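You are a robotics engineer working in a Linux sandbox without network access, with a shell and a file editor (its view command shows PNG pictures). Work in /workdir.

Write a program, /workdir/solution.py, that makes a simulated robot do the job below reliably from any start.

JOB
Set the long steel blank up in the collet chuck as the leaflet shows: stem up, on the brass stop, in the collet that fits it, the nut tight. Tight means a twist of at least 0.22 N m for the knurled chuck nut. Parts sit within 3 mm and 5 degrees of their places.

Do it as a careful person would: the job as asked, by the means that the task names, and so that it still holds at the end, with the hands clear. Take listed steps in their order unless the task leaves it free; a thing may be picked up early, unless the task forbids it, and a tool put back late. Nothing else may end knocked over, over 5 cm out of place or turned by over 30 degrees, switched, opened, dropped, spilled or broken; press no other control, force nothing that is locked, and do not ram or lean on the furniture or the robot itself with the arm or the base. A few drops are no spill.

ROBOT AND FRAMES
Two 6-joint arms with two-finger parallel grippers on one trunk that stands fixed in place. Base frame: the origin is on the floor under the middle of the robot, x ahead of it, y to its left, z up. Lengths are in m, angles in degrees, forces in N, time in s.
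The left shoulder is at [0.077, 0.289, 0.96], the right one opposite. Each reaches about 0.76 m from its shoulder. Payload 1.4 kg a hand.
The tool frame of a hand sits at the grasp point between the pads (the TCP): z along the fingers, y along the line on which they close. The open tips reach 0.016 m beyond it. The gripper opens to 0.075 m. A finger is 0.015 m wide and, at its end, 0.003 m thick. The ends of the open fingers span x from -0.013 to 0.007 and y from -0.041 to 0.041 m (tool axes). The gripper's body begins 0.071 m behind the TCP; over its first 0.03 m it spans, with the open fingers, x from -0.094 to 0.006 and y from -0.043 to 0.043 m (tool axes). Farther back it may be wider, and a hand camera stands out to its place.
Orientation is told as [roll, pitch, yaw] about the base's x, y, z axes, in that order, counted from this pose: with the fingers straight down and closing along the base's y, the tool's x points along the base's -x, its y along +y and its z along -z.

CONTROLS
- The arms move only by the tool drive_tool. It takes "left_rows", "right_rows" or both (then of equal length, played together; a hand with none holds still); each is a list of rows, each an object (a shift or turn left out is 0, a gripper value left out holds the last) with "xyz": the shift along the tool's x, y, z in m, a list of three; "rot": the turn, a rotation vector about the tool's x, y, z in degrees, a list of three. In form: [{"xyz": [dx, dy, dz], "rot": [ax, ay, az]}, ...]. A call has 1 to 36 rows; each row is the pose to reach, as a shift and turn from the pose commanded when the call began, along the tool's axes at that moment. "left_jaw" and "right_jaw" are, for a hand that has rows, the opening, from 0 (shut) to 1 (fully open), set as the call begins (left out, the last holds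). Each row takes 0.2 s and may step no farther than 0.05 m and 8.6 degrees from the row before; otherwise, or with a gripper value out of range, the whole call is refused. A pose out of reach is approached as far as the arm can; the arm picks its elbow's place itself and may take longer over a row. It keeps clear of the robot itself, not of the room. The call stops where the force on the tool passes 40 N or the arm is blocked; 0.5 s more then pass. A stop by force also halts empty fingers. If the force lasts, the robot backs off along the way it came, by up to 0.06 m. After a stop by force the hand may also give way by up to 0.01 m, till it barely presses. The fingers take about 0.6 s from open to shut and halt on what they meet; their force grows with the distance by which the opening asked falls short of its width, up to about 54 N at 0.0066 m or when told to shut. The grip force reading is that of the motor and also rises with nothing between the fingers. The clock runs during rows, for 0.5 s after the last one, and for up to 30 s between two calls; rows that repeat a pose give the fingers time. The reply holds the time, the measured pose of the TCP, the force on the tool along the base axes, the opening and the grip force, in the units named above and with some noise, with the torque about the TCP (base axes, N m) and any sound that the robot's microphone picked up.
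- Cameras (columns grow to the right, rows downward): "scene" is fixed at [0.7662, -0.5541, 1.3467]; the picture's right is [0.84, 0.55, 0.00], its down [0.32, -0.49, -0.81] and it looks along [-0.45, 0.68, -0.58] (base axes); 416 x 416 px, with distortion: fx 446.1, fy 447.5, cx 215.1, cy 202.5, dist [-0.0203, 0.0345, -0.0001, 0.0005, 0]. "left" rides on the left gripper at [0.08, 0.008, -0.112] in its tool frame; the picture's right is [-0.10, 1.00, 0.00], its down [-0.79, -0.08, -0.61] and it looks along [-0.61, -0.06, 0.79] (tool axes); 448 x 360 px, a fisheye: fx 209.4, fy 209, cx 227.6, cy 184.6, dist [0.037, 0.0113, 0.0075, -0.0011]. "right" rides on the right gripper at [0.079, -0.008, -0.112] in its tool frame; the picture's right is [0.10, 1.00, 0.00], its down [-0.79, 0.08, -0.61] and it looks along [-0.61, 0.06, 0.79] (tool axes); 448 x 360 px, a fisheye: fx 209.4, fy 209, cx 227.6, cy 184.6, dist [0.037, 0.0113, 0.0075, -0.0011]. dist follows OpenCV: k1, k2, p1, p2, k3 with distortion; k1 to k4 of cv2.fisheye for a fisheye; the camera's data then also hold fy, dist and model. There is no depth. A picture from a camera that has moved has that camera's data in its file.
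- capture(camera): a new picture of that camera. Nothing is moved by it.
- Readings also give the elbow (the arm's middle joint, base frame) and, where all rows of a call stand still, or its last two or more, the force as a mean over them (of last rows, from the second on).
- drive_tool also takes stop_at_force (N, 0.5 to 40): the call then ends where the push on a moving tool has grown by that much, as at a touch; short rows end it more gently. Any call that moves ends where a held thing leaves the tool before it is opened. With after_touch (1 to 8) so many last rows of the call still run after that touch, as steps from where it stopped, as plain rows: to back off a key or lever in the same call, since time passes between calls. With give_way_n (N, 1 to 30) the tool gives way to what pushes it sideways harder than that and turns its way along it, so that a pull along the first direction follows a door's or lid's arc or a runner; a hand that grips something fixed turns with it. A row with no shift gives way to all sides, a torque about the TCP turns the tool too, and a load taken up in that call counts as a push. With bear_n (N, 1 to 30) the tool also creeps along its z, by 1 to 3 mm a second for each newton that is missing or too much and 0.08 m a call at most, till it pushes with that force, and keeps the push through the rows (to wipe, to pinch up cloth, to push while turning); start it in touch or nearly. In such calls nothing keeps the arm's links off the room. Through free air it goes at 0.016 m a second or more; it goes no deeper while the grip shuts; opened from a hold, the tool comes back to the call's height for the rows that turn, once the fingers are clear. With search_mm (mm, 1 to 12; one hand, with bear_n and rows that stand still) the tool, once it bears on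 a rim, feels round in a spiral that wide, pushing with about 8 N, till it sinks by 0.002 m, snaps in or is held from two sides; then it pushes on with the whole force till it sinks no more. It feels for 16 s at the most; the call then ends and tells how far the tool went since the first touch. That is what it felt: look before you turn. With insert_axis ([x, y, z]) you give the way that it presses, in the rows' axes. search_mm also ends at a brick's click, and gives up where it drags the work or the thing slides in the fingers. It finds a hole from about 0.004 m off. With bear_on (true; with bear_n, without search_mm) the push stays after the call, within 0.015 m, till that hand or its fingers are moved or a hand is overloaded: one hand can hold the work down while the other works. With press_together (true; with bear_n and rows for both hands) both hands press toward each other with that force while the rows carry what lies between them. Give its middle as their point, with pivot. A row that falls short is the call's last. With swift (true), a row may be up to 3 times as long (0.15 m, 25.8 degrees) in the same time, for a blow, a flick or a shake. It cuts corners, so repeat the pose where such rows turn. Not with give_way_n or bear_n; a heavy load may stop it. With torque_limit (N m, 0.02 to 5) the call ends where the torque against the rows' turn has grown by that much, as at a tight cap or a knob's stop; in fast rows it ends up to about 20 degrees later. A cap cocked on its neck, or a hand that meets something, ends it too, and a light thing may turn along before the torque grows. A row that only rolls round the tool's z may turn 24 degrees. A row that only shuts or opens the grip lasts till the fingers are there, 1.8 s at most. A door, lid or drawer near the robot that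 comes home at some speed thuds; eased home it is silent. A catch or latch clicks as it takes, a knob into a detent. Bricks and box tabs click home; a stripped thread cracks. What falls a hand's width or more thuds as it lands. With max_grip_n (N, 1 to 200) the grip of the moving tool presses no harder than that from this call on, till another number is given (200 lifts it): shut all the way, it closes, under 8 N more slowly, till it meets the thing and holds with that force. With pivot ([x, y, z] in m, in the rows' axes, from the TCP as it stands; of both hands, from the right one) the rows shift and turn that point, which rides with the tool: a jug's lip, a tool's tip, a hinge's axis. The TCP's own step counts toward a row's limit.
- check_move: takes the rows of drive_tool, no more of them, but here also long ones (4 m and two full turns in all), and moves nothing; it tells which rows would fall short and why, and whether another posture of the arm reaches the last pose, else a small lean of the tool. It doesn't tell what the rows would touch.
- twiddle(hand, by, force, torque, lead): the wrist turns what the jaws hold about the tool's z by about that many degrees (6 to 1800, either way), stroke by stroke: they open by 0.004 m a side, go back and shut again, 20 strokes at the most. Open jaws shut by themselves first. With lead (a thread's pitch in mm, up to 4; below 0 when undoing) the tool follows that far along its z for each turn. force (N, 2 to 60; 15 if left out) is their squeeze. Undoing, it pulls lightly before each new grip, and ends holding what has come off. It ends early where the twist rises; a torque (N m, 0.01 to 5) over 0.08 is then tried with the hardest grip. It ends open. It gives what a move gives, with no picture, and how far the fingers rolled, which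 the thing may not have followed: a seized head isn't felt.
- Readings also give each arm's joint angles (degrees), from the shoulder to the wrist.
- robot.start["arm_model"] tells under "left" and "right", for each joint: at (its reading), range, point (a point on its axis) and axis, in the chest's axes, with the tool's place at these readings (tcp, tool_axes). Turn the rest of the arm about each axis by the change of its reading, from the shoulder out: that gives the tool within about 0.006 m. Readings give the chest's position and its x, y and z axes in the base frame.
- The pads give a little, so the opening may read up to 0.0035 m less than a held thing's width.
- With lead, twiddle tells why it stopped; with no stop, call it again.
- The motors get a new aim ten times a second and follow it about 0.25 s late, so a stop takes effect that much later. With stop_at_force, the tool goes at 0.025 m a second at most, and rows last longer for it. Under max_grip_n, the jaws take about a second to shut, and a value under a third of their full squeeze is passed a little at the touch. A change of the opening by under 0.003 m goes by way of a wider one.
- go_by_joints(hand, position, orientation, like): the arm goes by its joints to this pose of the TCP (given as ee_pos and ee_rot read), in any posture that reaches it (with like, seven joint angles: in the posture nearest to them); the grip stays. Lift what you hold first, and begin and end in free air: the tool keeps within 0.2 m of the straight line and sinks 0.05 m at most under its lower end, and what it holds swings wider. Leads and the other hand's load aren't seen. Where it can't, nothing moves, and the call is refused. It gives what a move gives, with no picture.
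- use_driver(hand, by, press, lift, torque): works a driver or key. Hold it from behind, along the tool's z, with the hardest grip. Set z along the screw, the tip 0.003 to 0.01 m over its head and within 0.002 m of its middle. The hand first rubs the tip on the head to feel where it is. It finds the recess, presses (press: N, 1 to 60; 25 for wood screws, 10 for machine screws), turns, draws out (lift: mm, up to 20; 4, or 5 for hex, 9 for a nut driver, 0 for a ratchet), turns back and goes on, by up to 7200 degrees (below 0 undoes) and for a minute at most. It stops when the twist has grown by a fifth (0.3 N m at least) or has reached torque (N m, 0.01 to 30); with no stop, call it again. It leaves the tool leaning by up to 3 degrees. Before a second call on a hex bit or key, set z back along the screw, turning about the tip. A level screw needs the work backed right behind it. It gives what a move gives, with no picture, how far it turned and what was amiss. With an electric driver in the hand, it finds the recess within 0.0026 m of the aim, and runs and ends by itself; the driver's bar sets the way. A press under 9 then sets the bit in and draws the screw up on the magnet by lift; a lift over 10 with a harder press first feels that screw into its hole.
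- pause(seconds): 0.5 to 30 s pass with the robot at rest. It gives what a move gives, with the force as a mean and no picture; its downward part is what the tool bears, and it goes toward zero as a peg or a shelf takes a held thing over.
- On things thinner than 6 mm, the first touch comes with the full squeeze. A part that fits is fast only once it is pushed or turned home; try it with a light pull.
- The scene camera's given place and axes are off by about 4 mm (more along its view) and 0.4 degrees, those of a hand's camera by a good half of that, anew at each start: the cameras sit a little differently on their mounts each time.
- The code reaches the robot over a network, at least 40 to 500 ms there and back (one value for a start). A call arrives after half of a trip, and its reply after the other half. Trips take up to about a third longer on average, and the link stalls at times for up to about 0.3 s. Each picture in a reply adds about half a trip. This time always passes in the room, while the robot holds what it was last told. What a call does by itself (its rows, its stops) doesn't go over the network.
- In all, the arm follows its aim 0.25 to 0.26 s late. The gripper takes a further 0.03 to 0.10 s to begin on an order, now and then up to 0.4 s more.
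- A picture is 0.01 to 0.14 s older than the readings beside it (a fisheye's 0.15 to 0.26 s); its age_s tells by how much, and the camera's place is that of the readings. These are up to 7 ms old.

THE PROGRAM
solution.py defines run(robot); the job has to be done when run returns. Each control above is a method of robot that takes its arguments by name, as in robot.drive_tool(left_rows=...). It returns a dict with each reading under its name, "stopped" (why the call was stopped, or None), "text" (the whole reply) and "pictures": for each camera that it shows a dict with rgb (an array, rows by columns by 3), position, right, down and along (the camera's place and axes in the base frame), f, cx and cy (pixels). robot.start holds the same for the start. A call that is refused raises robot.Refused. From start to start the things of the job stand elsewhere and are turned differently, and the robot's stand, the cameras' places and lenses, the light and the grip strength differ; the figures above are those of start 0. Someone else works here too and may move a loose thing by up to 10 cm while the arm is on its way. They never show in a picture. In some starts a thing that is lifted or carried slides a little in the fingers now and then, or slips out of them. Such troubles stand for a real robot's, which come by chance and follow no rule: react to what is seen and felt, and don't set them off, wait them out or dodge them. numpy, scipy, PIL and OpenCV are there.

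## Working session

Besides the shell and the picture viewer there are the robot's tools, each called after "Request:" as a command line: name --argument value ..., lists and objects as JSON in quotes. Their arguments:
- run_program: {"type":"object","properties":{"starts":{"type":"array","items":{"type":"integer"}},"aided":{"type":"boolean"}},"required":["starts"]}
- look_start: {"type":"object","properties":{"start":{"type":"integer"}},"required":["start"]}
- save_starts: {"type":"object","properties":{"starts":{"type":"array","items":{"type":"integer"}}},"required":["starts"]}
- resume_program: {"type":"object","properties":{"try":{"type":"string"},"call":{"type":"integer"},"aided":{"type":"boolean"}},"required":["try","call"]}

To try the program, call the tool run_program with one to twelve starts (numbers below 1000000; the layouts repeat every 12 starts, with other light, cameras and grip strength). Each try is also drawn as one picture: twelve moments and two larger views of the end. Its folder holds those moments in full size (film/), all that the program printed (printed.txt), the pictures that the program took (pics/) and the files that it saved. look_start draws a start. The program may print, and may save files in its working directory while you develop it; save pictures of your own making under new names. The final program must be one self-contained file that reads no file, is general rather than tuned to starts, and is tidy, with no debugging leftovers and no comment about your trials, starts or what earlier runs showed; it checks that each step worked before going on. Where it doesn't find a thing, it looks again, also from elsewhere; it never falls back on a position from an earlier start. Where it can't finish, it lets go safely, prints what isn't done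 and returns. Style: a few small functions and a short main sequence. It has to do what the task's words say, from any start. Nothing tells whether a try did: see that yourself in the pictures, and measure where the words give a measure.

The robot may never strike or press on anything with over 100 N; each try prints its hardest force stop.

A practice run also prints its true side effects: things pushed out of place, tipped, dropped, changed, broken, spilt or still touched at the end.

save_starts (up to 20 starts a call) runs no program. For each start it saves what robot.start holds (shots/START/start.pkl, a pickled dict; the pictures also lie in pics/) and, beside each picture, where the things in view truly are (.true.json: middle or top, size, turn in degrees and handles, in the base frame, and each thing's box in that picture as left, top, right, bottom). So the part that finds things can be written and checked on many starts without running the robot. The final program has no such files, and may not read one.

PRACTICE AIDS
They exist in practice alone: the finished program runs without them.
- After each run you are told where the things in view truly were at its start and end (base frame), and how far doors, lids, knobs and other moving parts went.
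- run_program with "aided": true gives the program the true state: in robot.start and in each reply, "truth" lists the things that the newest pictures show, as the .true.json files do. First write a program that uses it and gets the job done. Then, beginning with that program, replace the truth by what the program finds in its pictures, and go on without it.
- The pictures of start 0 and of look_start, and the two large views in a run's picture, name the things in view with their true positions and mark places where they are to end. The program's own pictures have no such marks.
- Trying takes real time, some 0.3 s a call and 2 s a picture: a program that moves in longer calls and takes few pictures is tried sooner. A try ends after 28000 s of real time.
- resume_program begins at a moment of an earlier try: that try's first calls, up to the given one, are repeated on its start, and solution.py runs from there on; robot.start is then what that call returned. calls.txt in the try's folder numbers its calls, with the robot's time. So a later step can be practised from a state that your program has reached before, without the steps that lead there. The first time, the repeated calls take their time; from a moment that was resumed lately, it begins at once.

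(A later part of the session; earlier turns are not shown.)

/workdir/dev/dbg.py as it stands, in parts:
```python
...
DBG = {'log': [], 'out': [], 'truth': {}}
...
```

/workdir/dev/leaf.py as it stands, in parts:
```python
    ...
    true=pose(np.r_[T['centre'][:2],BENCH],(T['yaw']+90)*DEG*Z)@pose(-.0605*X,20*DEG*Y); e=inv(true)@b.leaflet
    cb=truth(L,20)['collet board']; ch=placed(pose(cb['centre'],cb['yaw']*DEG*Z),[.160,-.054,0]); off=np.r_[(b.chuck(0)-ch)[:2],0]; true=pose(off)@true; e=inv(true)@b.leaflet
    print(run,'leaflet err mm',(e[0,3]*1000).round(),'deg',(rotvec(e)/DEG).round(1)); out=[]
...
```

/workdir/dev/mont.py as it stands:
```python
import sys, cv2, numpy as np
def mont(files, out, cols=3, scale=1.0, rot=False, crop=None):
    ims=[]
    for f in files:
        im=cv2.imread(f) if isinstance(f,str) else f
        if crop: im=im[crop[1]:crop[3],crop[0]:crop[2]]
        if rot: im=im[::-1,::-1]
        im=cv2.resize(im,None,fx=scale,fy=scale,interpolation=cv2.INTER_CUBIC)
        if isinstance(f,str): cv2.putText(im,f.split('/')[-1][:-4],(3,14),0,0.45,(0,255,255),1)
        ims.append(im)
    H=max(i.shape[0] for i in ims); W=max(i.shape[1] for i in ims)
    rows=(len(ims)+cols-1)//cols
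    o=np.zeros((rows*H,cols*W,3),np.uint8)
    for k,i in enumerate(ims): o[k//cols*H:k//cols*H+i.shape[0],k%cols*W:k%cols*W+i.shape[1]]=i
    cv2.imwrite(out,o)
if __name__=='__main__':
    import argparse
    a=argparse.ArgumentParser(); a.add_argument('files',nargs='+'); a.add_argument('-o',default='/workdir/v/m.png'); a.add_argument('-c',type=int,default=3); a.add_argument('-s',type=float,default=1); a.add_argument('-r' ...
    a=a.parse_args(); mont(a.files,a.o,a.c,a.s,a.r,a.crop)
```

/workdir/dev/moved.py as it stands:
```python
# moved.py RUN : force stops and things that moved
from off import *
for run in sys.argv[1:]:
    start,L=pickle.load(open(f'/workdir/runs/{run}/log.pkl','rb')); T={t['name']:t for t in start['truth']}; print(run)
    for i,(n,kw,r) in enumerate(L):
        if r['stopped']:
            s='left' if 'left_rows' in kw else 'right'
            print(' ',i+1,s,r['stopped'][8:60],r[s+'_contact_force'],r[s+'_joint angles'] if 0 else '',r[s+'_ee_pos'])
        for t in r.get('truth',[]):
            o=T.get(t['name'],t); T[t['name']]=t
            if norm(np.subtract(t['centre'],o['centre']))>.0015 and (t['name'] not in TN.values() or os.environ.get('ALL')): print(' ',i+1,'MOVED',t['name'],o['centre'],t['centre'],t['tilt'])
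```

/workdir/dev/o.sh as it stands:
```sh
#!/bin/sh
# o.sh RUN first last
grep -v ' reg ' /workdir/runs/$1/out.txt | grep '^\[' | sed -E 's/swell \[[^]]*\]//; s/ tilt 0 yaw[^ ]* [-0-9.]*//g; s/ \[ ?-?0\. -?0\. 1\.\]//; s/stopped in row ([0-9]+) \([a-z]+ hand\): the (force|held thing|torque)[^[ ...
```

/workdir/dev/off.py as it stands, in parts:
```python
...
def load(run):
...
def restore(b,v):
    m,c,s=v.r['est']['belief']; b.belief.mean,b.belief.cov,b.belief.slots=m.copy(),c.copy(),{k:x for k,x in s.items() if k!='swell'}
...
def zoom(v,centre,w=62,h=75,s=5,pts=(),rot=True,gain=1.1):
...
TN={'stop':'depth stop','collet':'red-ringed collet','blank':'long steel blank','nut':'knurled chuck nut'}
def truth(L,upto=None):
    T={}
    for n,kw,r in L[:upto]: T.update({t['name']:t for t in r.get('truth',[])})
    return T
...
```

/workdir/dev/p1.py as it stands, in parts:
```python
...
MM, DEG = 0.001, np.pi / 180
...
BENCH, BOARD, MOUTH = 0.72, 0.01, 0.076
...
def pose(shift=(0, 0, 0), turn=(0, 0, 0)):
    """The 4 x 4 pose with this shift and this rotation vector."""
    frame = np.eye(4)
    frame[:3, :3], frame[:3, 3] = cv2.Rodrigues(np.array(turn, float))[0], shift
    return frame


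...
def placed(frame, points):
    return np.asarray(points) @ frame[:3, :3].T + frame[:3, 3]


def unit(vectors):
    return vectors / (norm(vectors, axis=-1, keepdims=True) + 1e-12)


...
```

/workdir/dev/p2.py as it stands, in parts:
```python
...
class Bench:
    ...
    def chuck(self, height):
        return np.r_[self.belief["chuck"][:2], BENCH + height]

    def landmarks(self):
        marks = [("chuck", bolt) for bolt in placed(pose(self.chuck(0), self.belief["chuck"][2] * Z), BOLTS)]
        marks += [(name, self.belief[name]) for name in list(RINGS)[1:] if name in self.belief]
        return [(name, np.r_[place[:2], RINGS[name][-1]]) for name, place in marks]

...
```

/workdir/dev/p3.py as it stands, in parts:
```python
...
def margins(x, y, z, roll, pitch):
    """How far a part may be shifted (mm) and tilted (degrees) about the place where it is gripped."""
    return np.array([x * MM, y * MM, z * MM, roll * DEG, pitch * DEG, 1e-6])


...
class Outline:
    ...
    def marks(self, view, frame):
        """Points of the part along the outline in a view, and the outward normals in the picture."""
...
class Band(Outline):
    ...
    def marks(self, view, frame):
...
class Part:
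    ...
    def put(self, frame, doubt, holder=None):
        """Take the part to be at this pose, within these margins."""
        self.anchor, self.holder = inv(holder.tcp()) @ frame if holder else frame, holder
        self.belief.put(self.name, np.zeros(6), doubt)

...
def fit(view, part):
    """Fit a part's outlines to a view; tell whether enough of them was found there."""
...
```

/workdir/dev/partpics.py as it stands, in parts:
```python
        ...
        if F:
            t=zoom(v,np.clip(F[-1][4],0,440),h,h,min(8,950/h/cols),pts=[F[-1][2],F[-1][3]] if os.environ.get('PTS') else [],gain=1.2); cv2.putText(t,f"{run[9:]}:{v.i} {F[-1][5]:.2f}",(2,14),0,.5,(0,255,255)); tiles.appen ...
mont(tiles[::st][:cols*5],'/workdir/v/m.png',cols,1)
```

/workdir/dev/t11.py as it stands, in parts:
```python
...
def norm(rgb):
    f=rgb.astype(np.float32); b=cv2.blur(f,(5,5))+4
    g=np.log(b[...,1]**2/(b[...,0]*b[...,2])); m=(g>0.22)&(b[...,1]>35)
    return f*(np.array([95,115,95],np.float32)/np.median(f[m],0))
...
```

View /workdir/v/m.png

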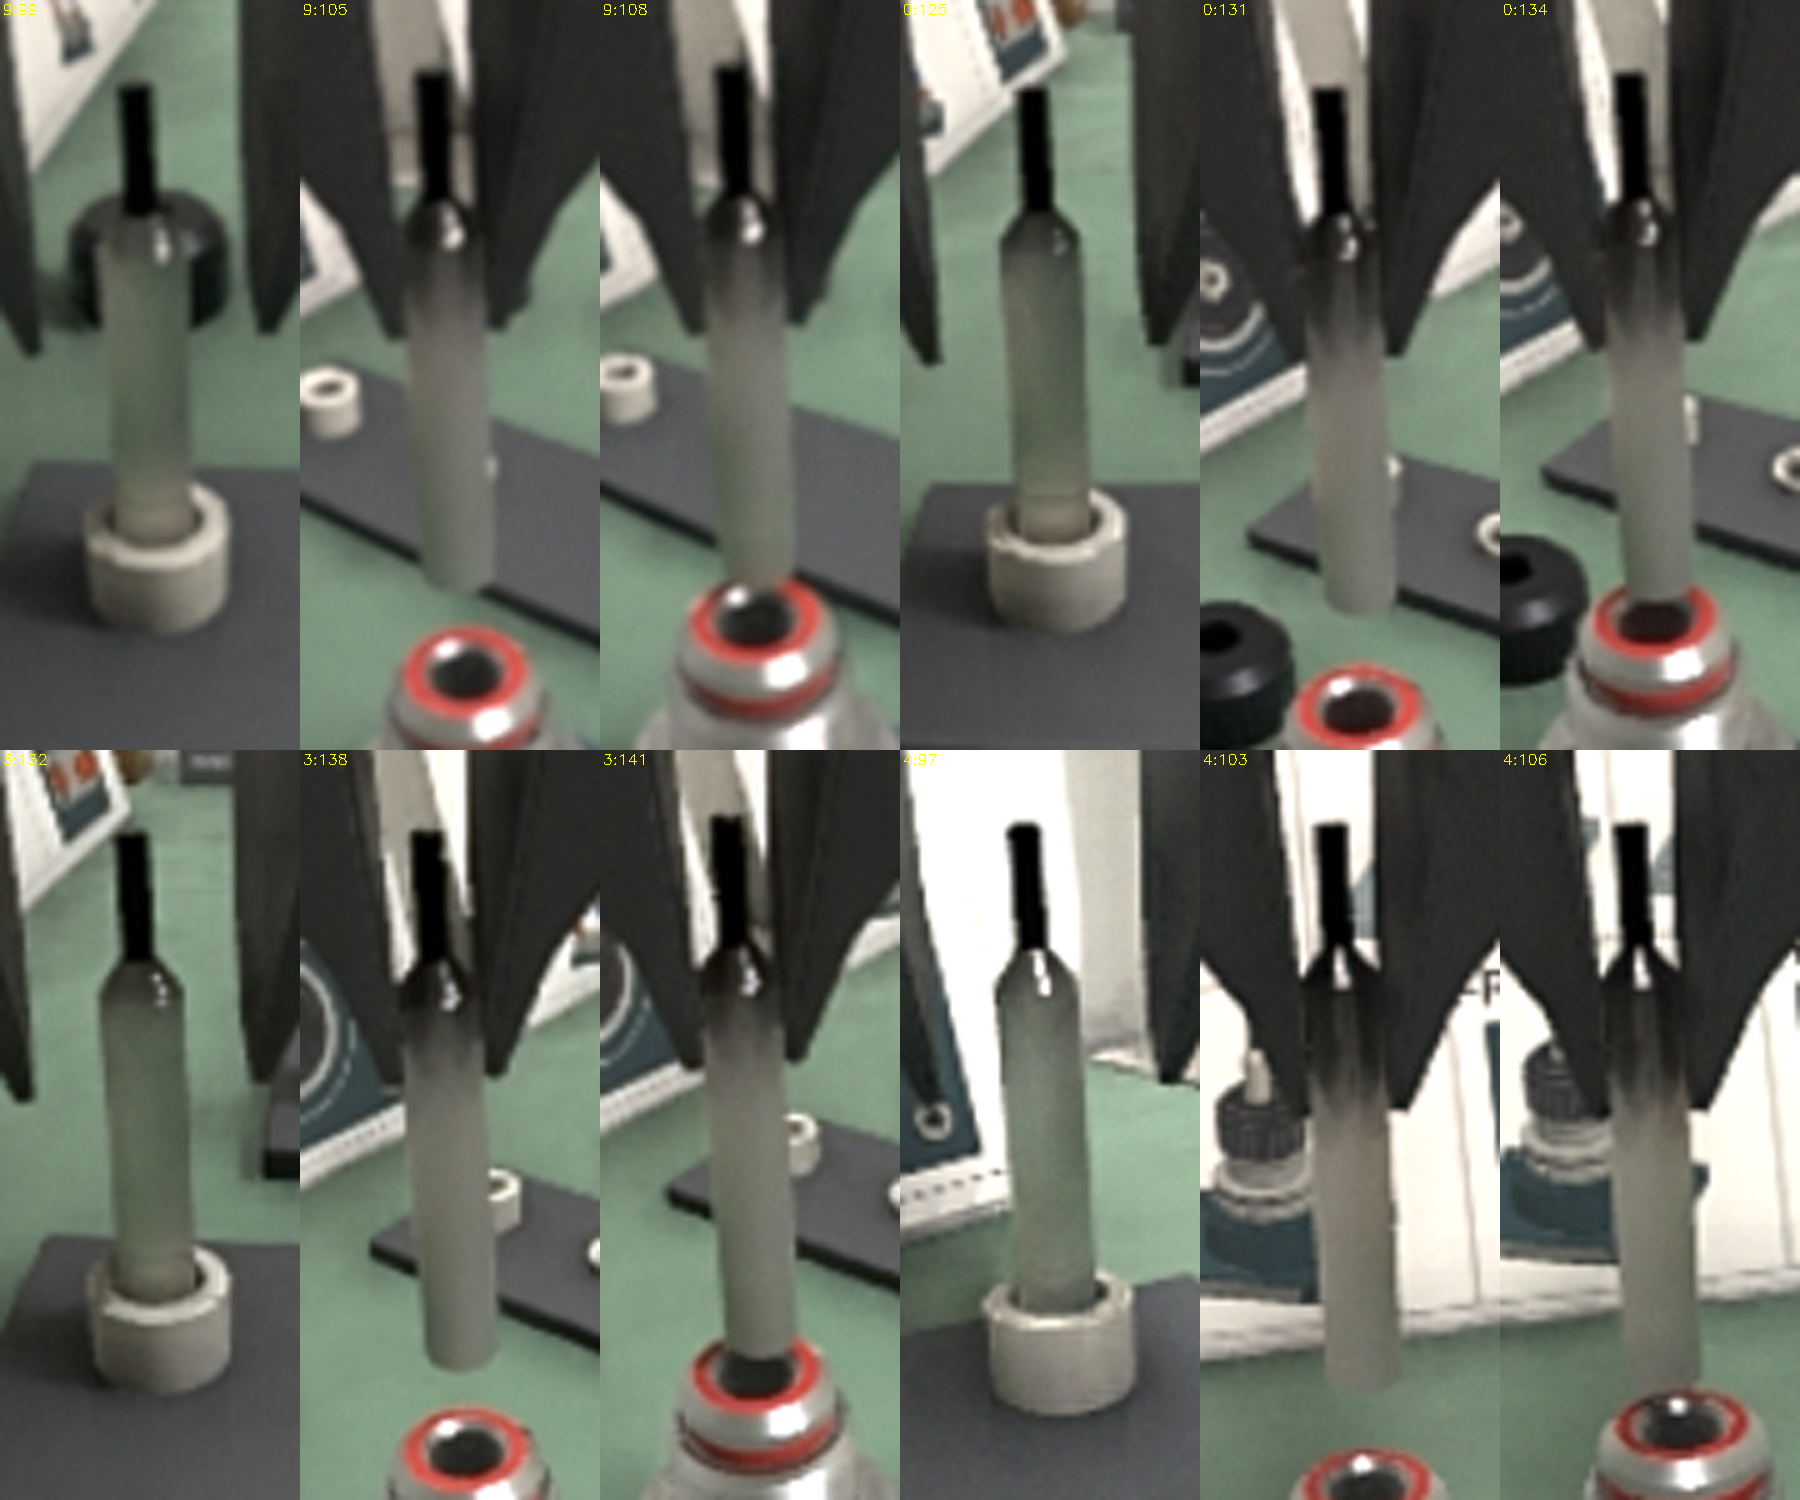

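```bash
cd /workdir/dev; cat > t24.py <<'E'
from off import *
tiles=[]
for run in ('019_start9','019_start0','019_start3','019_start4'):
    b,V,L=load(run)
    W=[v for v in V if any(f[0]=='blank' for f in v.r.get('fits',[])) and 'est' in v.r]
    held=[k for k,v in enumerate(W) if v.width<0.013]
    blank=b.loose[2]
    for v in [W[held[0]-1],W[held[0]],W[held[1]]]:
        F=[f for f in v.r['fits'] if f[0]=='blank'][-1]
        T=truth(L,v.i); restore(b,v); cam=v.r['est']['hand']@v.r['est']['mount']
        ch=np.r_[np.mean([T[TN[n]]['centre'][:2] for n in ('stop','collet')],0),BENCH]; c=T['collet board']
        t=T[TN['blank']]; mid=t['centre']-ch+b.chuck(0)
        print(run,v.i,'chuck err',(b.chuck(0)-ch)*1000,(placed(pose(c['centre'], c['yaw'] * DEG * Z), [0.160, -0.054, 0])-ch)[:2]*1000,'est-true',(placed(F[1],blank.length/2*Z)-mid)*1000,t['tilt'],'cam dir',unit(mid-cam[:3,3]),norm(mid-cam[:3,3]).round(3), 'hand lean', np.degrees(np.arccos(-v.r['est']['hand'][2,2])).round(1))
        fr=pose(mid-blank.length/2*Z); v.camera=lambda cam=cam:cam
        P=np.concatenate([placed(fr,o.marks(v,fr)[0]) for o in blank.outlines+blank.sleeve[1:]*(v.width>.013)])
        t=zoom(v,np.clip(F[4],0,440),30,75,5,gain=1.2,pts=[P]); cv2.putText(t,f"{run[9:]}:{v.i}",(2,14),0,.5,(0,255,255)); tiles.append(t)
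mont(tiles,'/workdir/v/m.png',6,1)
E
OMP_NUM_THREADS=1 python t24.py
```

```text
019_start9 99 chuck err [7.11 1.35 0.  ] [-0.05 -0.32] est-true [-2.8   1.7  -0.23] 0 cam dir [ 0.71 -0.48 -0.51] 0.151 hand lean 30.3
019_start9 105 chuck err [7.13 1.33 0.  ] [-0.05 -0.32] est-true [-4.58  1.2  -1.  ] 0 cam dir [ 0.85 -0.07 -0.52] 0.151 hand lean 29.7
019_start9 108 chuck err [7.02 1.33 0.  ] [-0.05 -0.32] est-true [-6.68  1.7  -1.54] 2 cam dir [ 0.88 -0.07 -0.48] 0.15 hand lean 32.0
019_start0 125 chuck err [  7.47 -11.26   0.  ] [-0.55 -0.32] est-true [-2.06 -2.33 -0.12] 0 cam dir [ 0.76 -0.48 -0.43] 0.154 hand lean 34.9
019_start0 131 chuck err [  7.51 -11.25   0.  ] [-0.55 -0.32] est-true [-1.36  1.16 -1.02] 0 cam dir [ 0.9  -0.05 -0.42] 0.155 hand lean 35.0
019_start0 134 chuck err [  7.53 -11.26   0.  ] [-0.55 -0.32] est-true [-5.31  1.3  -0.2 ] 1 cam dir [ 0.89 -0.06 -0.44] 0.155 hand lean 34.1
019_start3 132 chuck err [ 3.3  -0.48  0.  ] [-0.05 -0.82] est-true [-2.27  3.89 -0.06] 0 cam dir [ 0.75 -0.51 -0.43] 0.153 hand lean 35.2
019_start3 138 chuck err [ 3.21 -0.47  0.  ] [-0.05 -0.82] est-true [-2.01  0.85 -0.56] 0 cam dir [ 0.9  -0.06 -0.43] 0.152 hand lean 35.5
019_start3 141 chuck err [ 3.19 -0.46  0.  ] [-0.05 -0.82] est-true [-6.07  1.66 -0.9 ] 1 cam dir [ 0.9  -0.05 -0.44] 0.151 hand lean 34.8
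019_start4 97 chuck err [ 5.9  -1.24  0.  ] [ 0. -0.] est-true [-2.05  2.29 -0.94] 0 cam dir [ 0.8  -0.53 -0.27] 0.149 hand lean 45.0
019_start4 103 chuck err [ 5.82 -1.23  0.  ] [ 0. -0.] est-true [-1.45  0.4  -0.6 ] 0 cam dir [ 0.96 -0.06 -0.26] 0.15 hand lean 44.8
019_start4 106 chuck err [ 5.82 -1.24  0.  ] [ 0. -0.] est-true [-1.21  0.45 -0.89] 1 cam dir [ 0.96 -0.05 -0.27] 0.15 hand lean 44.1
```

View /workdir/v/m.png

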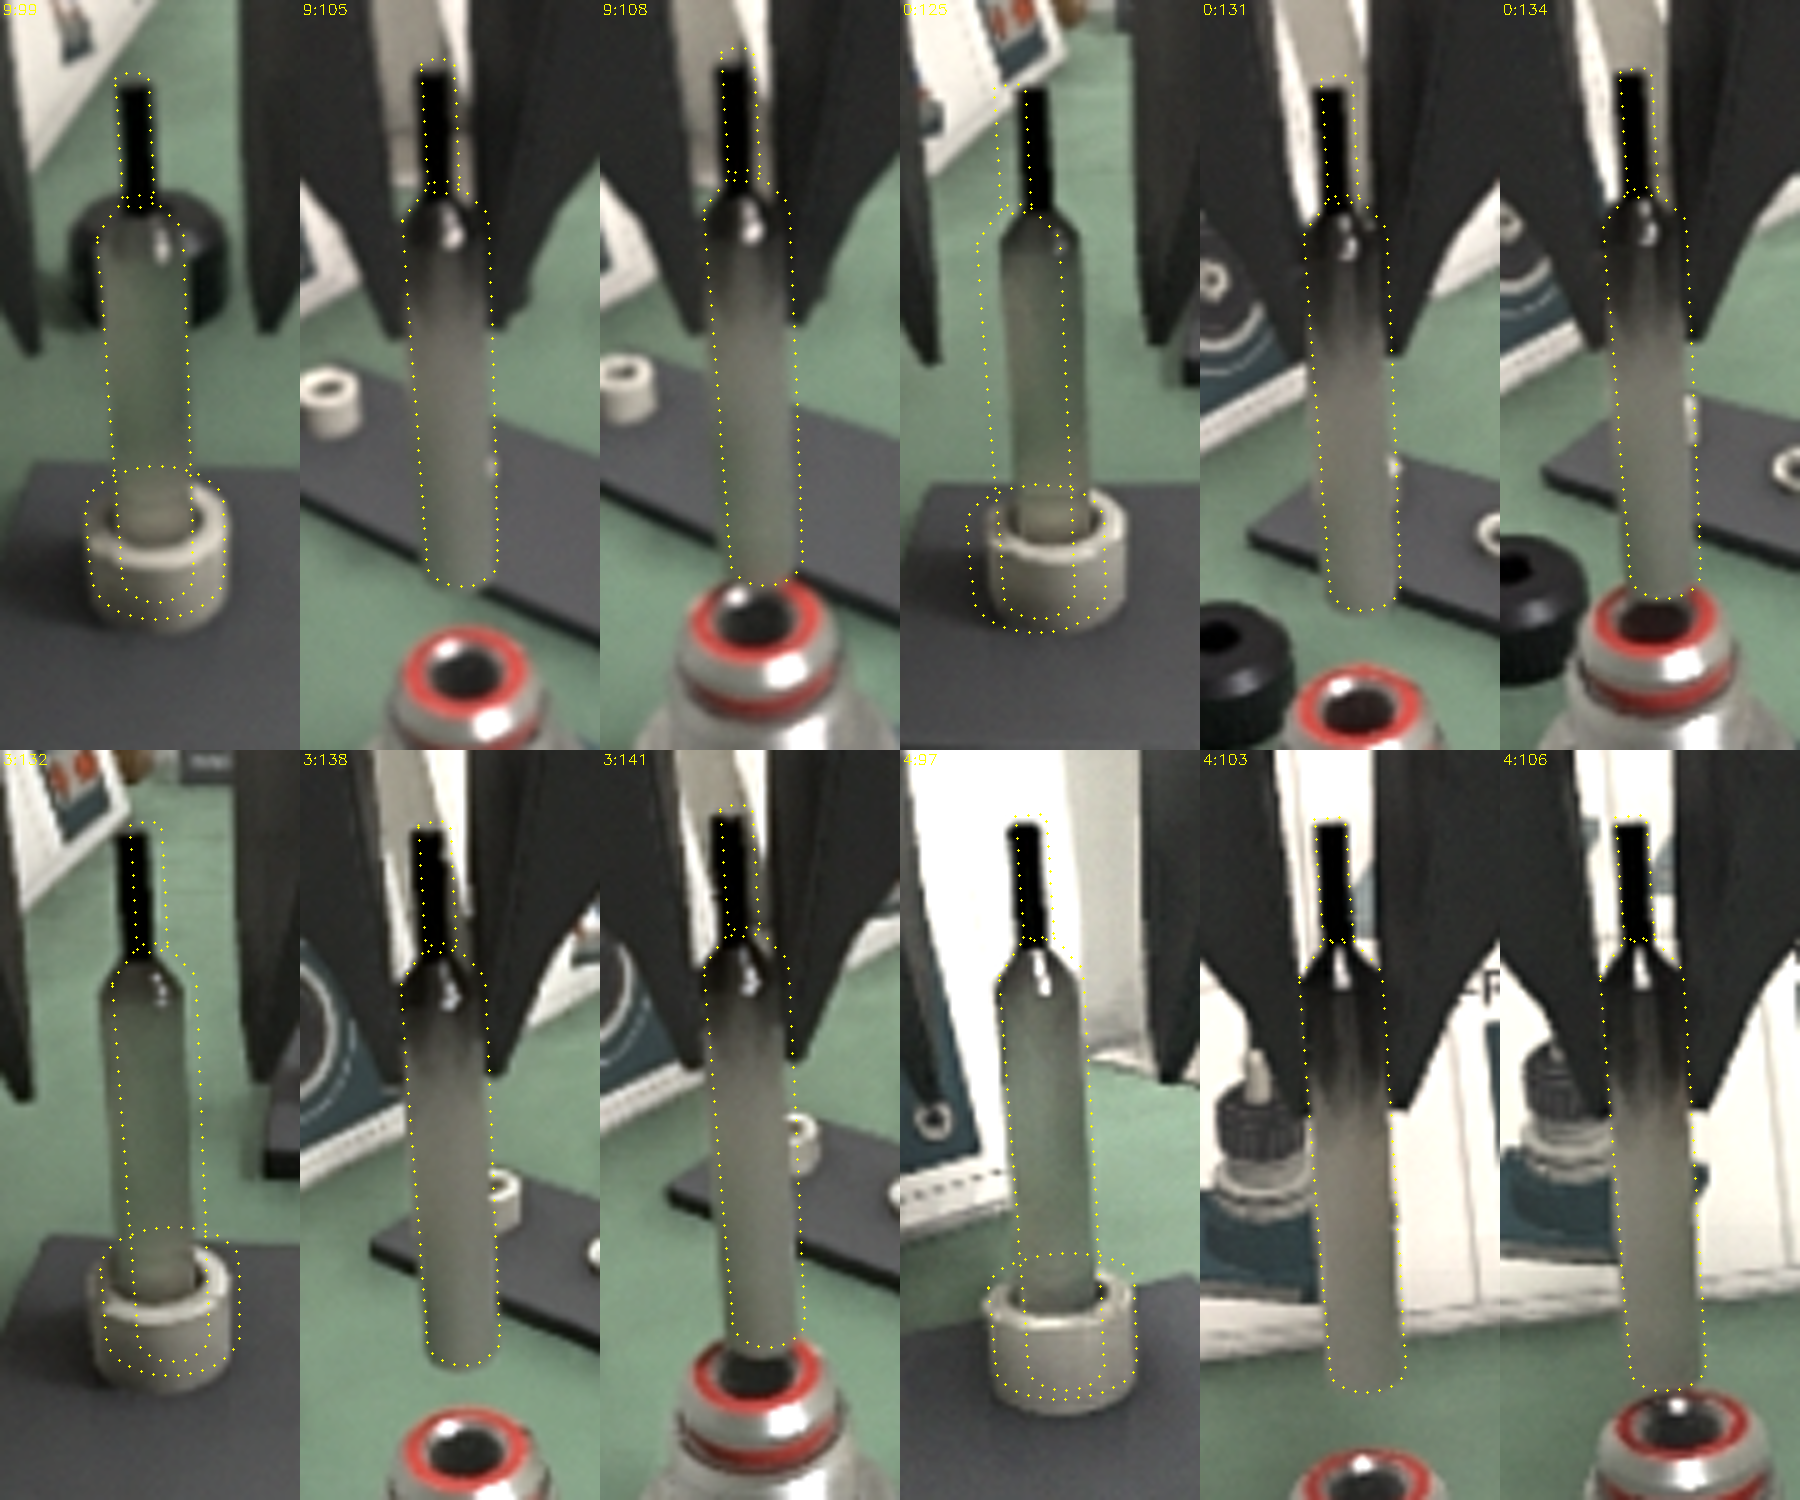

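```bash
cd /workdir/dev; cat > t25.py <<'E'
from off import *
tiles=[]; S.DBG['log']=[[0,0,{}]]
for run in ('019_start9','019_start0','019_start3','019_start4','016_start11','016_start4'):
    b,V,L=load(run)
    W=[v for v in V if any(f[0]=='blank' for f in v.r.get('fits',[])) and 'est' in v.r]
    held=[k for k,v in enumerate(W) if v.width<0.013]
    col=b.loose[1]
    for v in [W[k] for k in held[:2]]:
        T=truth(L,v.i); restore(b,v); cam=v.r['est']['hand']@v.r['est']['mount']; v.camera=lambda cam=cam:cam
        fr=pose(b.chuck(col.seat)); P=np.concatenate([placed(fr,o.marks(v,fr)[0]) for o in col.outlines[:2]])
        col.outlines=col.outlines[:2]
        col.put(fr,margins(.1,2,3,1,1)); ok=fit(v,col)
        print(run,v.i,ok,(b.belief['collet'][:5]/[MM,MM,MM,DEG,DEG]).round(1),T[TN['collet']]['centre'],T[TN['collet']]['size'],T[TN['blank']]['size'],v.r.get('seen',[0,0])[1])
        t=zoom(v,b.chuck(.06),60,60,4,gain=1.2,pts=[P,np.array([p for _,p in b.landmarks()[:4]])]); cv2.putText(t,f"{run[9:]}:{v.i}",(2,14),0,.5,(0,255,255)); tiles.append(t)
mont(tiles,'/workdir/v/m.png',4,1)
E
OMP_NUM_THREADS=1 python t25.py
```

```text
019_start9 105 True [-0.1  0.7 -0.7 -0.2  0.4] [0.395, 0.009, 0.788] [0.026, 0.026, 0.036] [0.012, 0.012, 0.085] [1, 3, 4]
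019_start9 108 True [-0.1  0.6 -0.9 -0.3  0.6] [0.395, 0.009, 0.788] [0.026, 0.026, 0.036] [0.012, 0.012, 0.085] [1, 3]
019_start0 131 True [-0.1  0.6 -0.4 -0.1  0.3] [0.395, 0.009, 0.788] [0.026, 0.026, 0.036] [0.012, 0.012, 0.085] [1, 3]
019_start0 134 True [ 0.1  0.4 -0.5 -0.2  0.7] [0.395, 0.009, 0.788] [0.026, 0.026, 0.036] [0.012, 0.012, 0.085] [1, 3, 5]
019_start3 138 True [-0.1  0.3 -0.2 -0.1  0.4] [0.395, 0.009, 0.788] [0.026, 0.026, 0.036] [0.012, 0.012, 0.085] [1, 3]
019_start3 141 True [ 0.1  0.2 -0.5 -0.2  0.5] [0.395, 0.009, 0.788] [0.026, 0.026, 0.036] [0.012, 0.012, 0.085] [1, 3]
019_start4 103 True [ 0.2 -0.5  0.1 -0.   0.8] [0.486, 0.127, 0.788] [0.026, 0.026, 0.036] [0.012, 0.012, 0.085] [0, 1, 4]
019_start4 106 True [ 0.2 -0.3 -0.  -0.1  0.8] [0.486, 0.127, 0.788] [0.026, 0.026, 0.036] [0.012, 0.012, 0.085] [0, 1, 3, 4]
016_start11 188 True [ 0.  -0.1  0.4 -0.1  0.7] [0.486, 0.077, 0.788] [0.026, 0.026, 0.036] [0.012, 0.012, 0.085] [0, 1, 2, 4, 5]
016_start11 191 True [ 0.1 -0.1  0.1 -0.2  1. ] [0.486, 0.077, 0.788] [0.026, 0.026, 0.036] [0.012, 0.012, 0.085] [0, 1, 2, 3, 4, 5]
016_start4 144 True [ 0.2 -0.1 -0.2 -0.   0.6] [0.486, 0.127, 0.788] [0.026, 0.026, 0.036] [0.012, 0.012, 0.085] [0, 1, 4, 5]
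016_start4 147 True [ 0.2 -0.1 -0.3 -0.1  0.8] [0.486, 0.127, 0.788] [0.026, 0.026, 0.036] [0.012, 0.012, 0.085] [0, 1, 4, 5]
```

View /workdir/v/m.png

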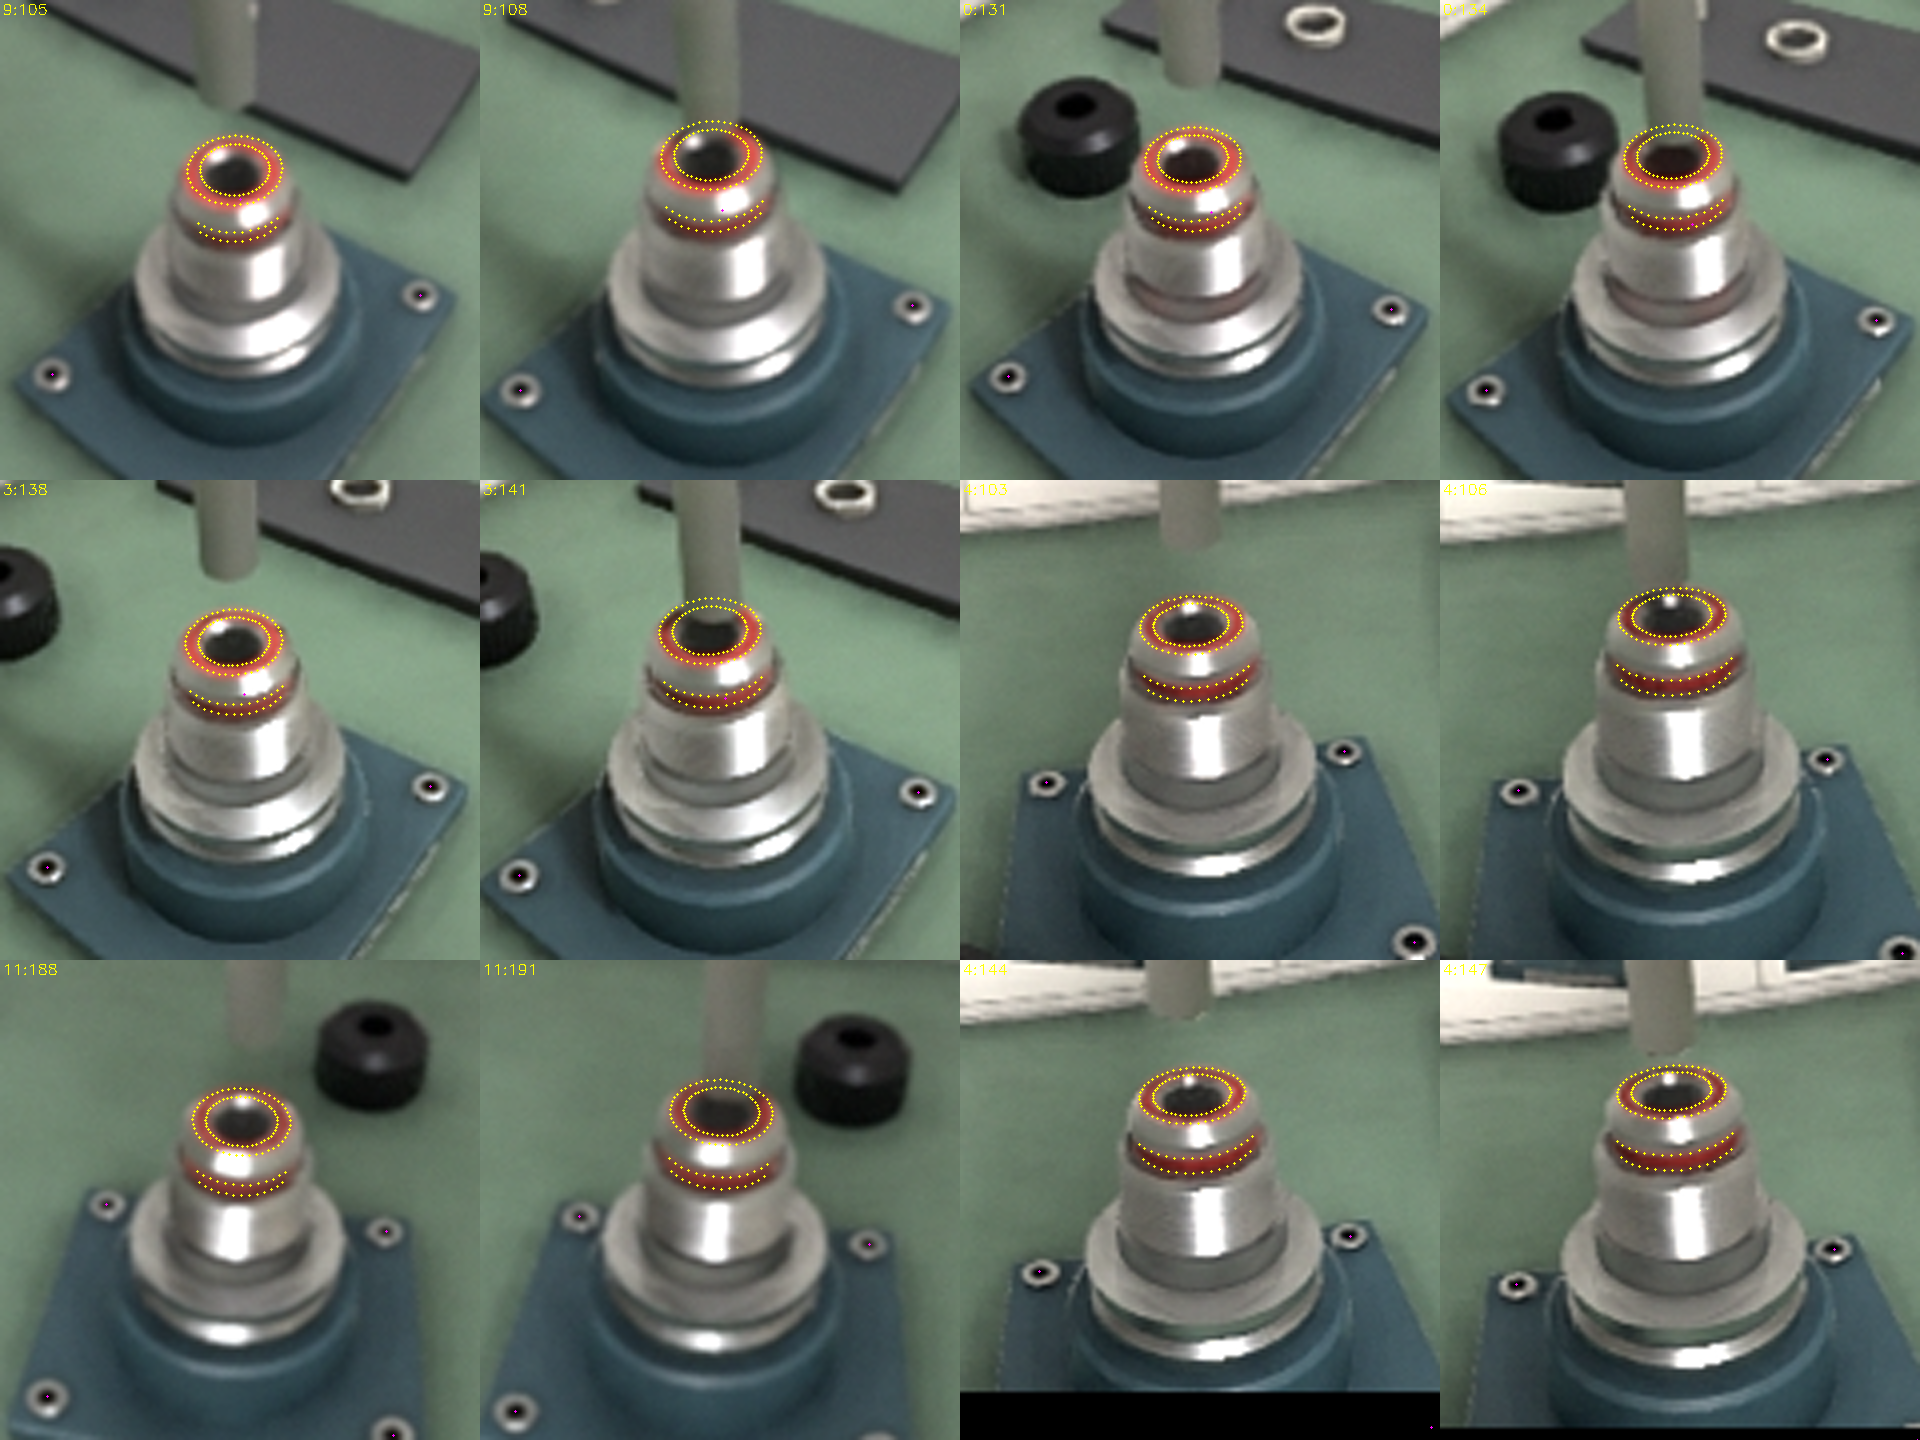

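```bash
cd /workdir; sh dev/o.sh 019_start4 | awk '/stroke plan/{f=1} f' | tail -22; tail -22 runs/019_start4/out.txt | grep -v '^\[' | cut -c1-200; cd dev; OMP_NUM_THREADS=1 python moved.py 019_start3 019_start0
```

```text
[150] stroke plan left 1.9616817423852595 [414 270]
[157] fit nut 0.63 mid [492.3 125.2 802.8] d [ 0.5 -0.3 1.8 -0. 0.5]  nut:[486. 127. 801.]
[159] stroke 143.25522764099728 143.25522764099728 [0.06 0.42 0.09] [ 8.6 -2.8 -2.5]
[163] fit nut 0.61 mid [492.2 125. 803. ] d [ 0.5 -0.4 2. -3.3 1.7]  nut:[486. 127. 801.]
[165] stroke 143.66503380523426 286.9202614462315 [-0.12 -0.18 0.04] [-6.5 2.6 0. ]
[169] fit nut 0.61 mid [492.2 125.1 801.5] d [ 0.6 -0.4 0.5 0.1 0. ]  nut:[486. 127. 800.]
[171] stroke 143.21412124674094 430.13438269297245 [0.02 0.27 0.05] [ 5.5 -3.1 3. ]
[175] fit nut 0.67 mid [492.2 125. 800.9] d [ 0.5 -0.4 -0.1 -0.2 -0.4]  nut:[486. 127. 799.]
[177] stroke 143.06623493059735 573.2006176235698 [0. 0.64 0.08] [ 8.5 -3. -0.1]
[181] fit nut 0.65 mid [492.2 124.8 800.9] d [ 0.6 -0.7 -0.1 -0.2 1.4]  nut:[486. 127. 799.]
[183] stroke 143.78790033887427 716.988517962444 [ 0. -0.01 0. ] [-6.7 3.5 -1.6]
[187] fit nut 0.65 mid [492.4 124.9 799.6] d [ 0.7 -0.5 -1.4 0.3 -0.6]  nut:[486. 127. 798.]
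[189] stroke 143.94790603283653 860.9364239952805 [0.06 0.32 0.08] [ 7.3 -2.2 -0.4]
[193] fit nut 0.67 mid [492.2 124.8 799.3] d [ 0.6 -0.6 -1.7 0.3 0.2]  nut:[486. 127. 798.]
[195] stroke 143.86504509998568 1004.8014690952662 [-0.04 0.37 0.05] [ 8.1 -3.8 0.6]
[199] fit nut 0.66 mid [492.3 124.8 798.7] d [ 0.7 -0.6 -2.3 -0.2 0.8]  nut:[486. 127. 797.]
[201] ! drive_tool STOP(19 torque) 
[201] stroke 103.39985996454006 1108.2013290598063 [-0.08 -0.05 -0.1 ] [-3.8 1.8 -0.6]
[207] twists [np.float64(0.21), np.float64(0.42), np.float64(0.5), np.float64(0.53), np.float64(0.53), np.float64(0.62)]
[208] cpu 16.369706220999998
  File "solution.py", line 1244, in run
    try: _run(_Rec(robot))
         ~~~~^^^^^^^^^^^^^
  File "solution.py", line 1193, in run
    tighten(bench, parts[-1])
    ~~~~~~~^^^^^^^^^^^^^^^^^^
  File "solution.py", line 1178, in tighten
    arm.drive([at(yaw) for yaw in np.linspace(yaws[0] - stroke, yaws[0], int(abs(stroke) / 7) + 2)[1:]])
    ~~~~~~~~~^^^^^^^^^^^^^^^^^^^^^^^^^^^^^^^^^^^^^^^^^^^^^^^^^^^^^^^^^^^^^^^^^^^^^^^^^^^^^^^^^^^^^^^^^^^
  File "solution.py", line 384, in drive
    stopped = self.note(self.robot.drive_tool(**{self.side + "_rows": rows}, **options), way[:, 0])
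                        ~~~~~~~~~~~~~~~~~~~~~^^^^^^^^^^^^^^^^^^^^^^^^^^^^^^^^^^^^^^^^^^
  File "solution.py", line 1208, in call
    r = getattr(s.robot, name)(**kw)
           ~~~~~~~~~~~~^^
Refused: row 1 steps farther than a row can; nothing moved

019_start3
  90 right in row 3 (right hand): the force on the tool passed  [-2.1, -2.5, -0.1]  [0.392, -0.0007, 0.8057]
  151 left in row 6 (left hand): the force on the tool changed  [-0.2, 1.3, 0.2]  [0.4005, 0.0023, 0.8753]
  161 left in row 10 (left hand): the force on the tool changed [2.2, -2.6, 0.0]  [0.3999, 0.001, 0.8744]
019_start0
  138 left in row 5 (left hand): the force on the tool changed  [-0.4, -0.3, 0.6]  [0.407, 0.0161, 0.8635]
  145 left in row 8 (left hand): the force on the tool changed  [0.8, -0.2, 0.9]  [0.4021, 0.0151, 0.8607]
```

```bash
cd /workdir; sh dev/o.sh 019_start3 76 98; cd dev; cat > t26.py <<'E'
from off import *
b,V,L=load(sys.argv[1])
for i in range(int(sys.argv[2]),int(sys.argv[3])+1):
    n,kw,r=L[i-1]
    if n!='drive_tool': continue
    s='left' if 'left_rows' in kw else 'right'; R=kw[s+'_rows']
    print(i,s,len(R),np.array(R[-1]['xyz'])*1000,np.array(R[-1]['rot']),{k:v for k,v in kw.items() if 'rows' not in k},np.array(r[s+'_ee_pos'])*1000,r[s+'_ee_rot'],r[s+'_contact_force'],r[s+'_wrist_torque'],r[s+'_grip_width'],r['stopped'])
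E
OMP_NUM_THREADS=1 python t26.py 019_start3 84 94;  OMP_NUM_THREADS=1 python t26.py 019_start4 194 208
```

```text
[77] fit stop 0.76 mid [399.1 8.7 830. ] d [ 1.3 -0.7 -0.7 -0.1 -2.6]  stop:[402. 15. 828.] tilt 2 yaw 129.0
[77] conform stop 2.0 [ 1.3 -0.7 -0.7 -0.1 -2.6]
[77] held stop err [-7.6 -7.1 2.4] tilt 0.8 2 foot [-0.3 -0.9 95.4]
[80] fit stop 0.73 mid [399.3 9.4 816.7] d [ 1.1 -0.7 -0.5 -0.1 -2.8]  stop:[402. 16. 814.] tilt 2 yaw 129.0
[80] conform stop 1.8 [ 1.1 -0.7 -0.5 -0.1 -2.8]
[80] held stop err [-7.2 -7.2 3. ] tilt 0.3 2 foot [-0.1 0. 82. ]
[80] miss [ 0.14 -0.03 0.01]
[81] insert False [ 9.83 9.43 75.78] [-0.6 0.2 5.6]
[84] fit stop 0.6 mid [390.5 0.4 820.3] d [ 0.6 -0.4 0.3 -0. 0.4]  stop:[392. 5. 817.] tilt 21 yaw 129.0
[84] conform stop 0.5 [ 0.6 -0.4 0.3 -0. 0.4]
[84] held stop err [-5.4 -4.7 3.3] tilt 3.7 21 foot [-9.1 -9. 85.3]
[87] fit stop 0.59 mid [399.3 8. 816.2] d [ 0.6 -0.4 0.4 -0. 1.1]  stop:[401. 13. 813.] tilt 18 yaw 129.0
[87] conform stop 0.7 [ 0.6 -0.4 0.4 -0. 1.1]
[87] held stop err [-5.5 -5.1 3.2] tilt 0.4 18 foot [ 0.4 -0.8 81.2]
[87] miss [-0.4 0.8 0.82]
[88] insert False [-2.68 -2.92 59.61] [-1.3 -2.1 2.1]
[90] ! drive_tool STOP(3 force) ['stops so far: 1, the hardest at 48 N', 'stopped in row 3 (right hand): the force on the tool passed its limit at 48 N (the rea
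[91] ! pause None ['stops so far: 1, the hardest at 48 N']
[92] truth stop:[395. 10. 755.] collet:[408. 145. 738.] blank:[593. -19. 772.] nut:[503. 86. 733.]
[92] plan collet left 0 [1.03 0. ] [-23.61 46.29 91.4 40.74 -1.16 3.53]
[93] ! drive_tool None ['stops so far: 1, the hardest at 48 N']
[94] ! drive_tool None ['stops so far: 1, the hardest at 48 N']
[95] ! drive_tool None ['stops so far: 1, the hardest at 48 N']
[96] ! drive_tool None ['stops so far: 1, the hardest at 48 N']
[97] ! pause None ['stops so far: 1, the hardest at 48 N']
[98] fit collet 0.92 mid [409. 144.7 737.7] d [-0.6 -2.8 -0.3 -0.3 -0.2]  collet:[408. 145. 738.]
[98] like 0.83
[98] conform collet 0.1 [-0.6 -2.8 -0.3 -0.3 -0.2]
85 right 3 [-5.26  0.92 11.13] [-0.14 -3.72 -0.19] {'stop_at_force': 13} [395.5   0.  821.8] [2.9, -47.4, 37.0] [-1.0, -0.1, 2.4] [-0.08, 0.05, -0.03] 0.0144 None
88 right 7 [13.24  0.26 12.67] [ 0. -0. -0.] {'stop_at_force': 13} [392.1  -1.2 800.4] [2.9, -46.5, 37.1] [-1.3, -2.1, 2.1] [-0.01, 0.1, 0.04] 0.0144 None
89 right 2 [ 0. -0.  0.] [ 0. -0. -0.] {'right_jaw': 0.38133333333333336} [392.4  -1.3 801.1] [2.5, -46.7, 37.7] [-1.3, -1.3, 2.6] [-0.04, -0.08, 0.04] 0.0179 None
90 right 6 [-11.68   1.21 -42.51] [ 0.01  0.05 -0.01] {} [392.   -0.7 805.7] [2.7, -47.6, 37.4] [-2.1, -2.5, -0.1] [0.01, -0.08, -0.04] 0.0179 stopped in row 3 (right hand): the force on the tool passed its limit at 48 N (the readings are from after the stop); the commanded pose is now the measured one
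93 right 20 [  50.87 -212.86 -239.37] [21.69 26.51 26.9 ] {} [ 366.6 -301.8  922.8] [-1.6, -20.0, 5.5] [1.0, -0.2, -0.9] [-0.02, -0.02, 0.0] 0.0179 None
94 right 14 [ 151.29  -75.95 -136.97] [ 0.93 21.74 27.7 ] {} [ 184.7 -394.8 1002.1] [1.9, 2.1, -22.1] [-0.3, 1.2, -0.1] [-0.03, -0.02, -0.02] 0.0179 None
194 left 2 [-2.01 -0.32  1.04] [ 0.43  0.38 -0.39] {'max_grip_n': 40, 'left_jaw': 0.0} [485.  128.9 811.5] [1.2, -0.2, 52.1] [4.5, -3.3, 0.2] [0.29, 0.26, -0.07] 0.0415 None
195 left 24 [-2.59 -2.27 -0.39] [ -0.52   0.54 144.28] {'torque_limit': 0.4} [488.8 128.6 812.7] [-1.1, 1.0, -92.3] [8.1, -3.8, 0.6] [-0.04, 0.37, 0.05] 0.0415 None
196 left 1 [-0.    0.01  0.  ] [-0. -0. -0.] {'left_jaw': 0.72} [487.6 129.3 812.2] [-1.5, 1.2, -92.3] [0.6, 0.2, 1.2] [0.0, -0.01, 0.0] 0.0545 None
197 left 21 [-1.88 -3.72  1.09] [  -0.     -0.21 -143.86] {} [483.7 128.5 810.5] [2.2, -0.4, 51.3] [4.3, -1.9, 0.2] [-0.02, 0.04, -0.03] 0.0545 None
200 left 2 [-1.22 -0.1  -0.13] [ 0.45  0.28 -0.48] {'max_grip_n': 40, 'left_jaw': 0.0} [485.5 128.8 811.1] [1.2, -0.4, 52.0] [7.7, -2.7, 0.4] [0.22, 0.41, -0.07] 0.0413 None
201 left 24 [-2.35 -1.76 -0.14] [ -0.25   0.6  144.21] {'torque_limit': 0.4} [488.7 128.  812.7] [-0.4, 1.0, -51.6] [-3.8, 1.8, -0.6] [-0.08, -0.05, -0.1] 0.0404 stopped in row 19 (left hand): the torque grew by the amount asked; the commanded pose is now the measured one
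202 left 2 [-0.05  0.02  0.02] [-0. -0.  2.] {} [488.8 127.6 813.2] [-0.3, 0.8, -51.9] [9.8, -4.0, 0.5] [-0.19, 0.44, 0.21] 0.0404 None
203 left 2 [-0.05  0.02  0.02] [-0. -0.  2.] {} [488.3 127.4 812.6] [-0.3, 0.9, -52.4] [-3.5, 2.4, -0.2] [-0.22, -0.06, 0.42] 0.0404 None
204 left 2 [-0.05  0.02  0.02] [-0. -0.  2.] {} [488.2 127.4 812.7] [-0.2, 0.8, -53.9] [-0.2, 2.1, -0.7] [-0.2, 0.0, 0.5] 0.0404 None
205 left 2 [-0.05  0.02  0.02] [-0. -0.  2.] {} [488.7 127.4 812.9] [-0.2, 0.7, -55.6] [9.1, -2.2, 2.5] [-0.13, 0.33, 0.53] 0.0404 None
206 left 2 [-0.05  0.02  0.02] [-0. -0.  2.] {} [488.4 127.2 812.5] [-0.4, 0.9, -57.3] [-3.5, 3.2, -1.8] [-0.05, -0.13, 0.53] 0.0407 None
207 left 2 [-0.05  0.02  0.03] [-0. -0.  2.] {} [488.6 127.5 812.8] [-0.2, 0.6, -59.3] [7.9, -3.3, 1.3] [-0.1, 0.29, 0.62] 0.041 None
208 left 1 [-0.01  0.    0.  ] [-0. -0. -0.] {'left_jaw': 0.72} [489.7 127.8 812.9] [-0.3, 0.9, -62.3] [-2.7, 0.5, 0.0] [-0.03, -0.02, 0.07] 0.0537 None
```

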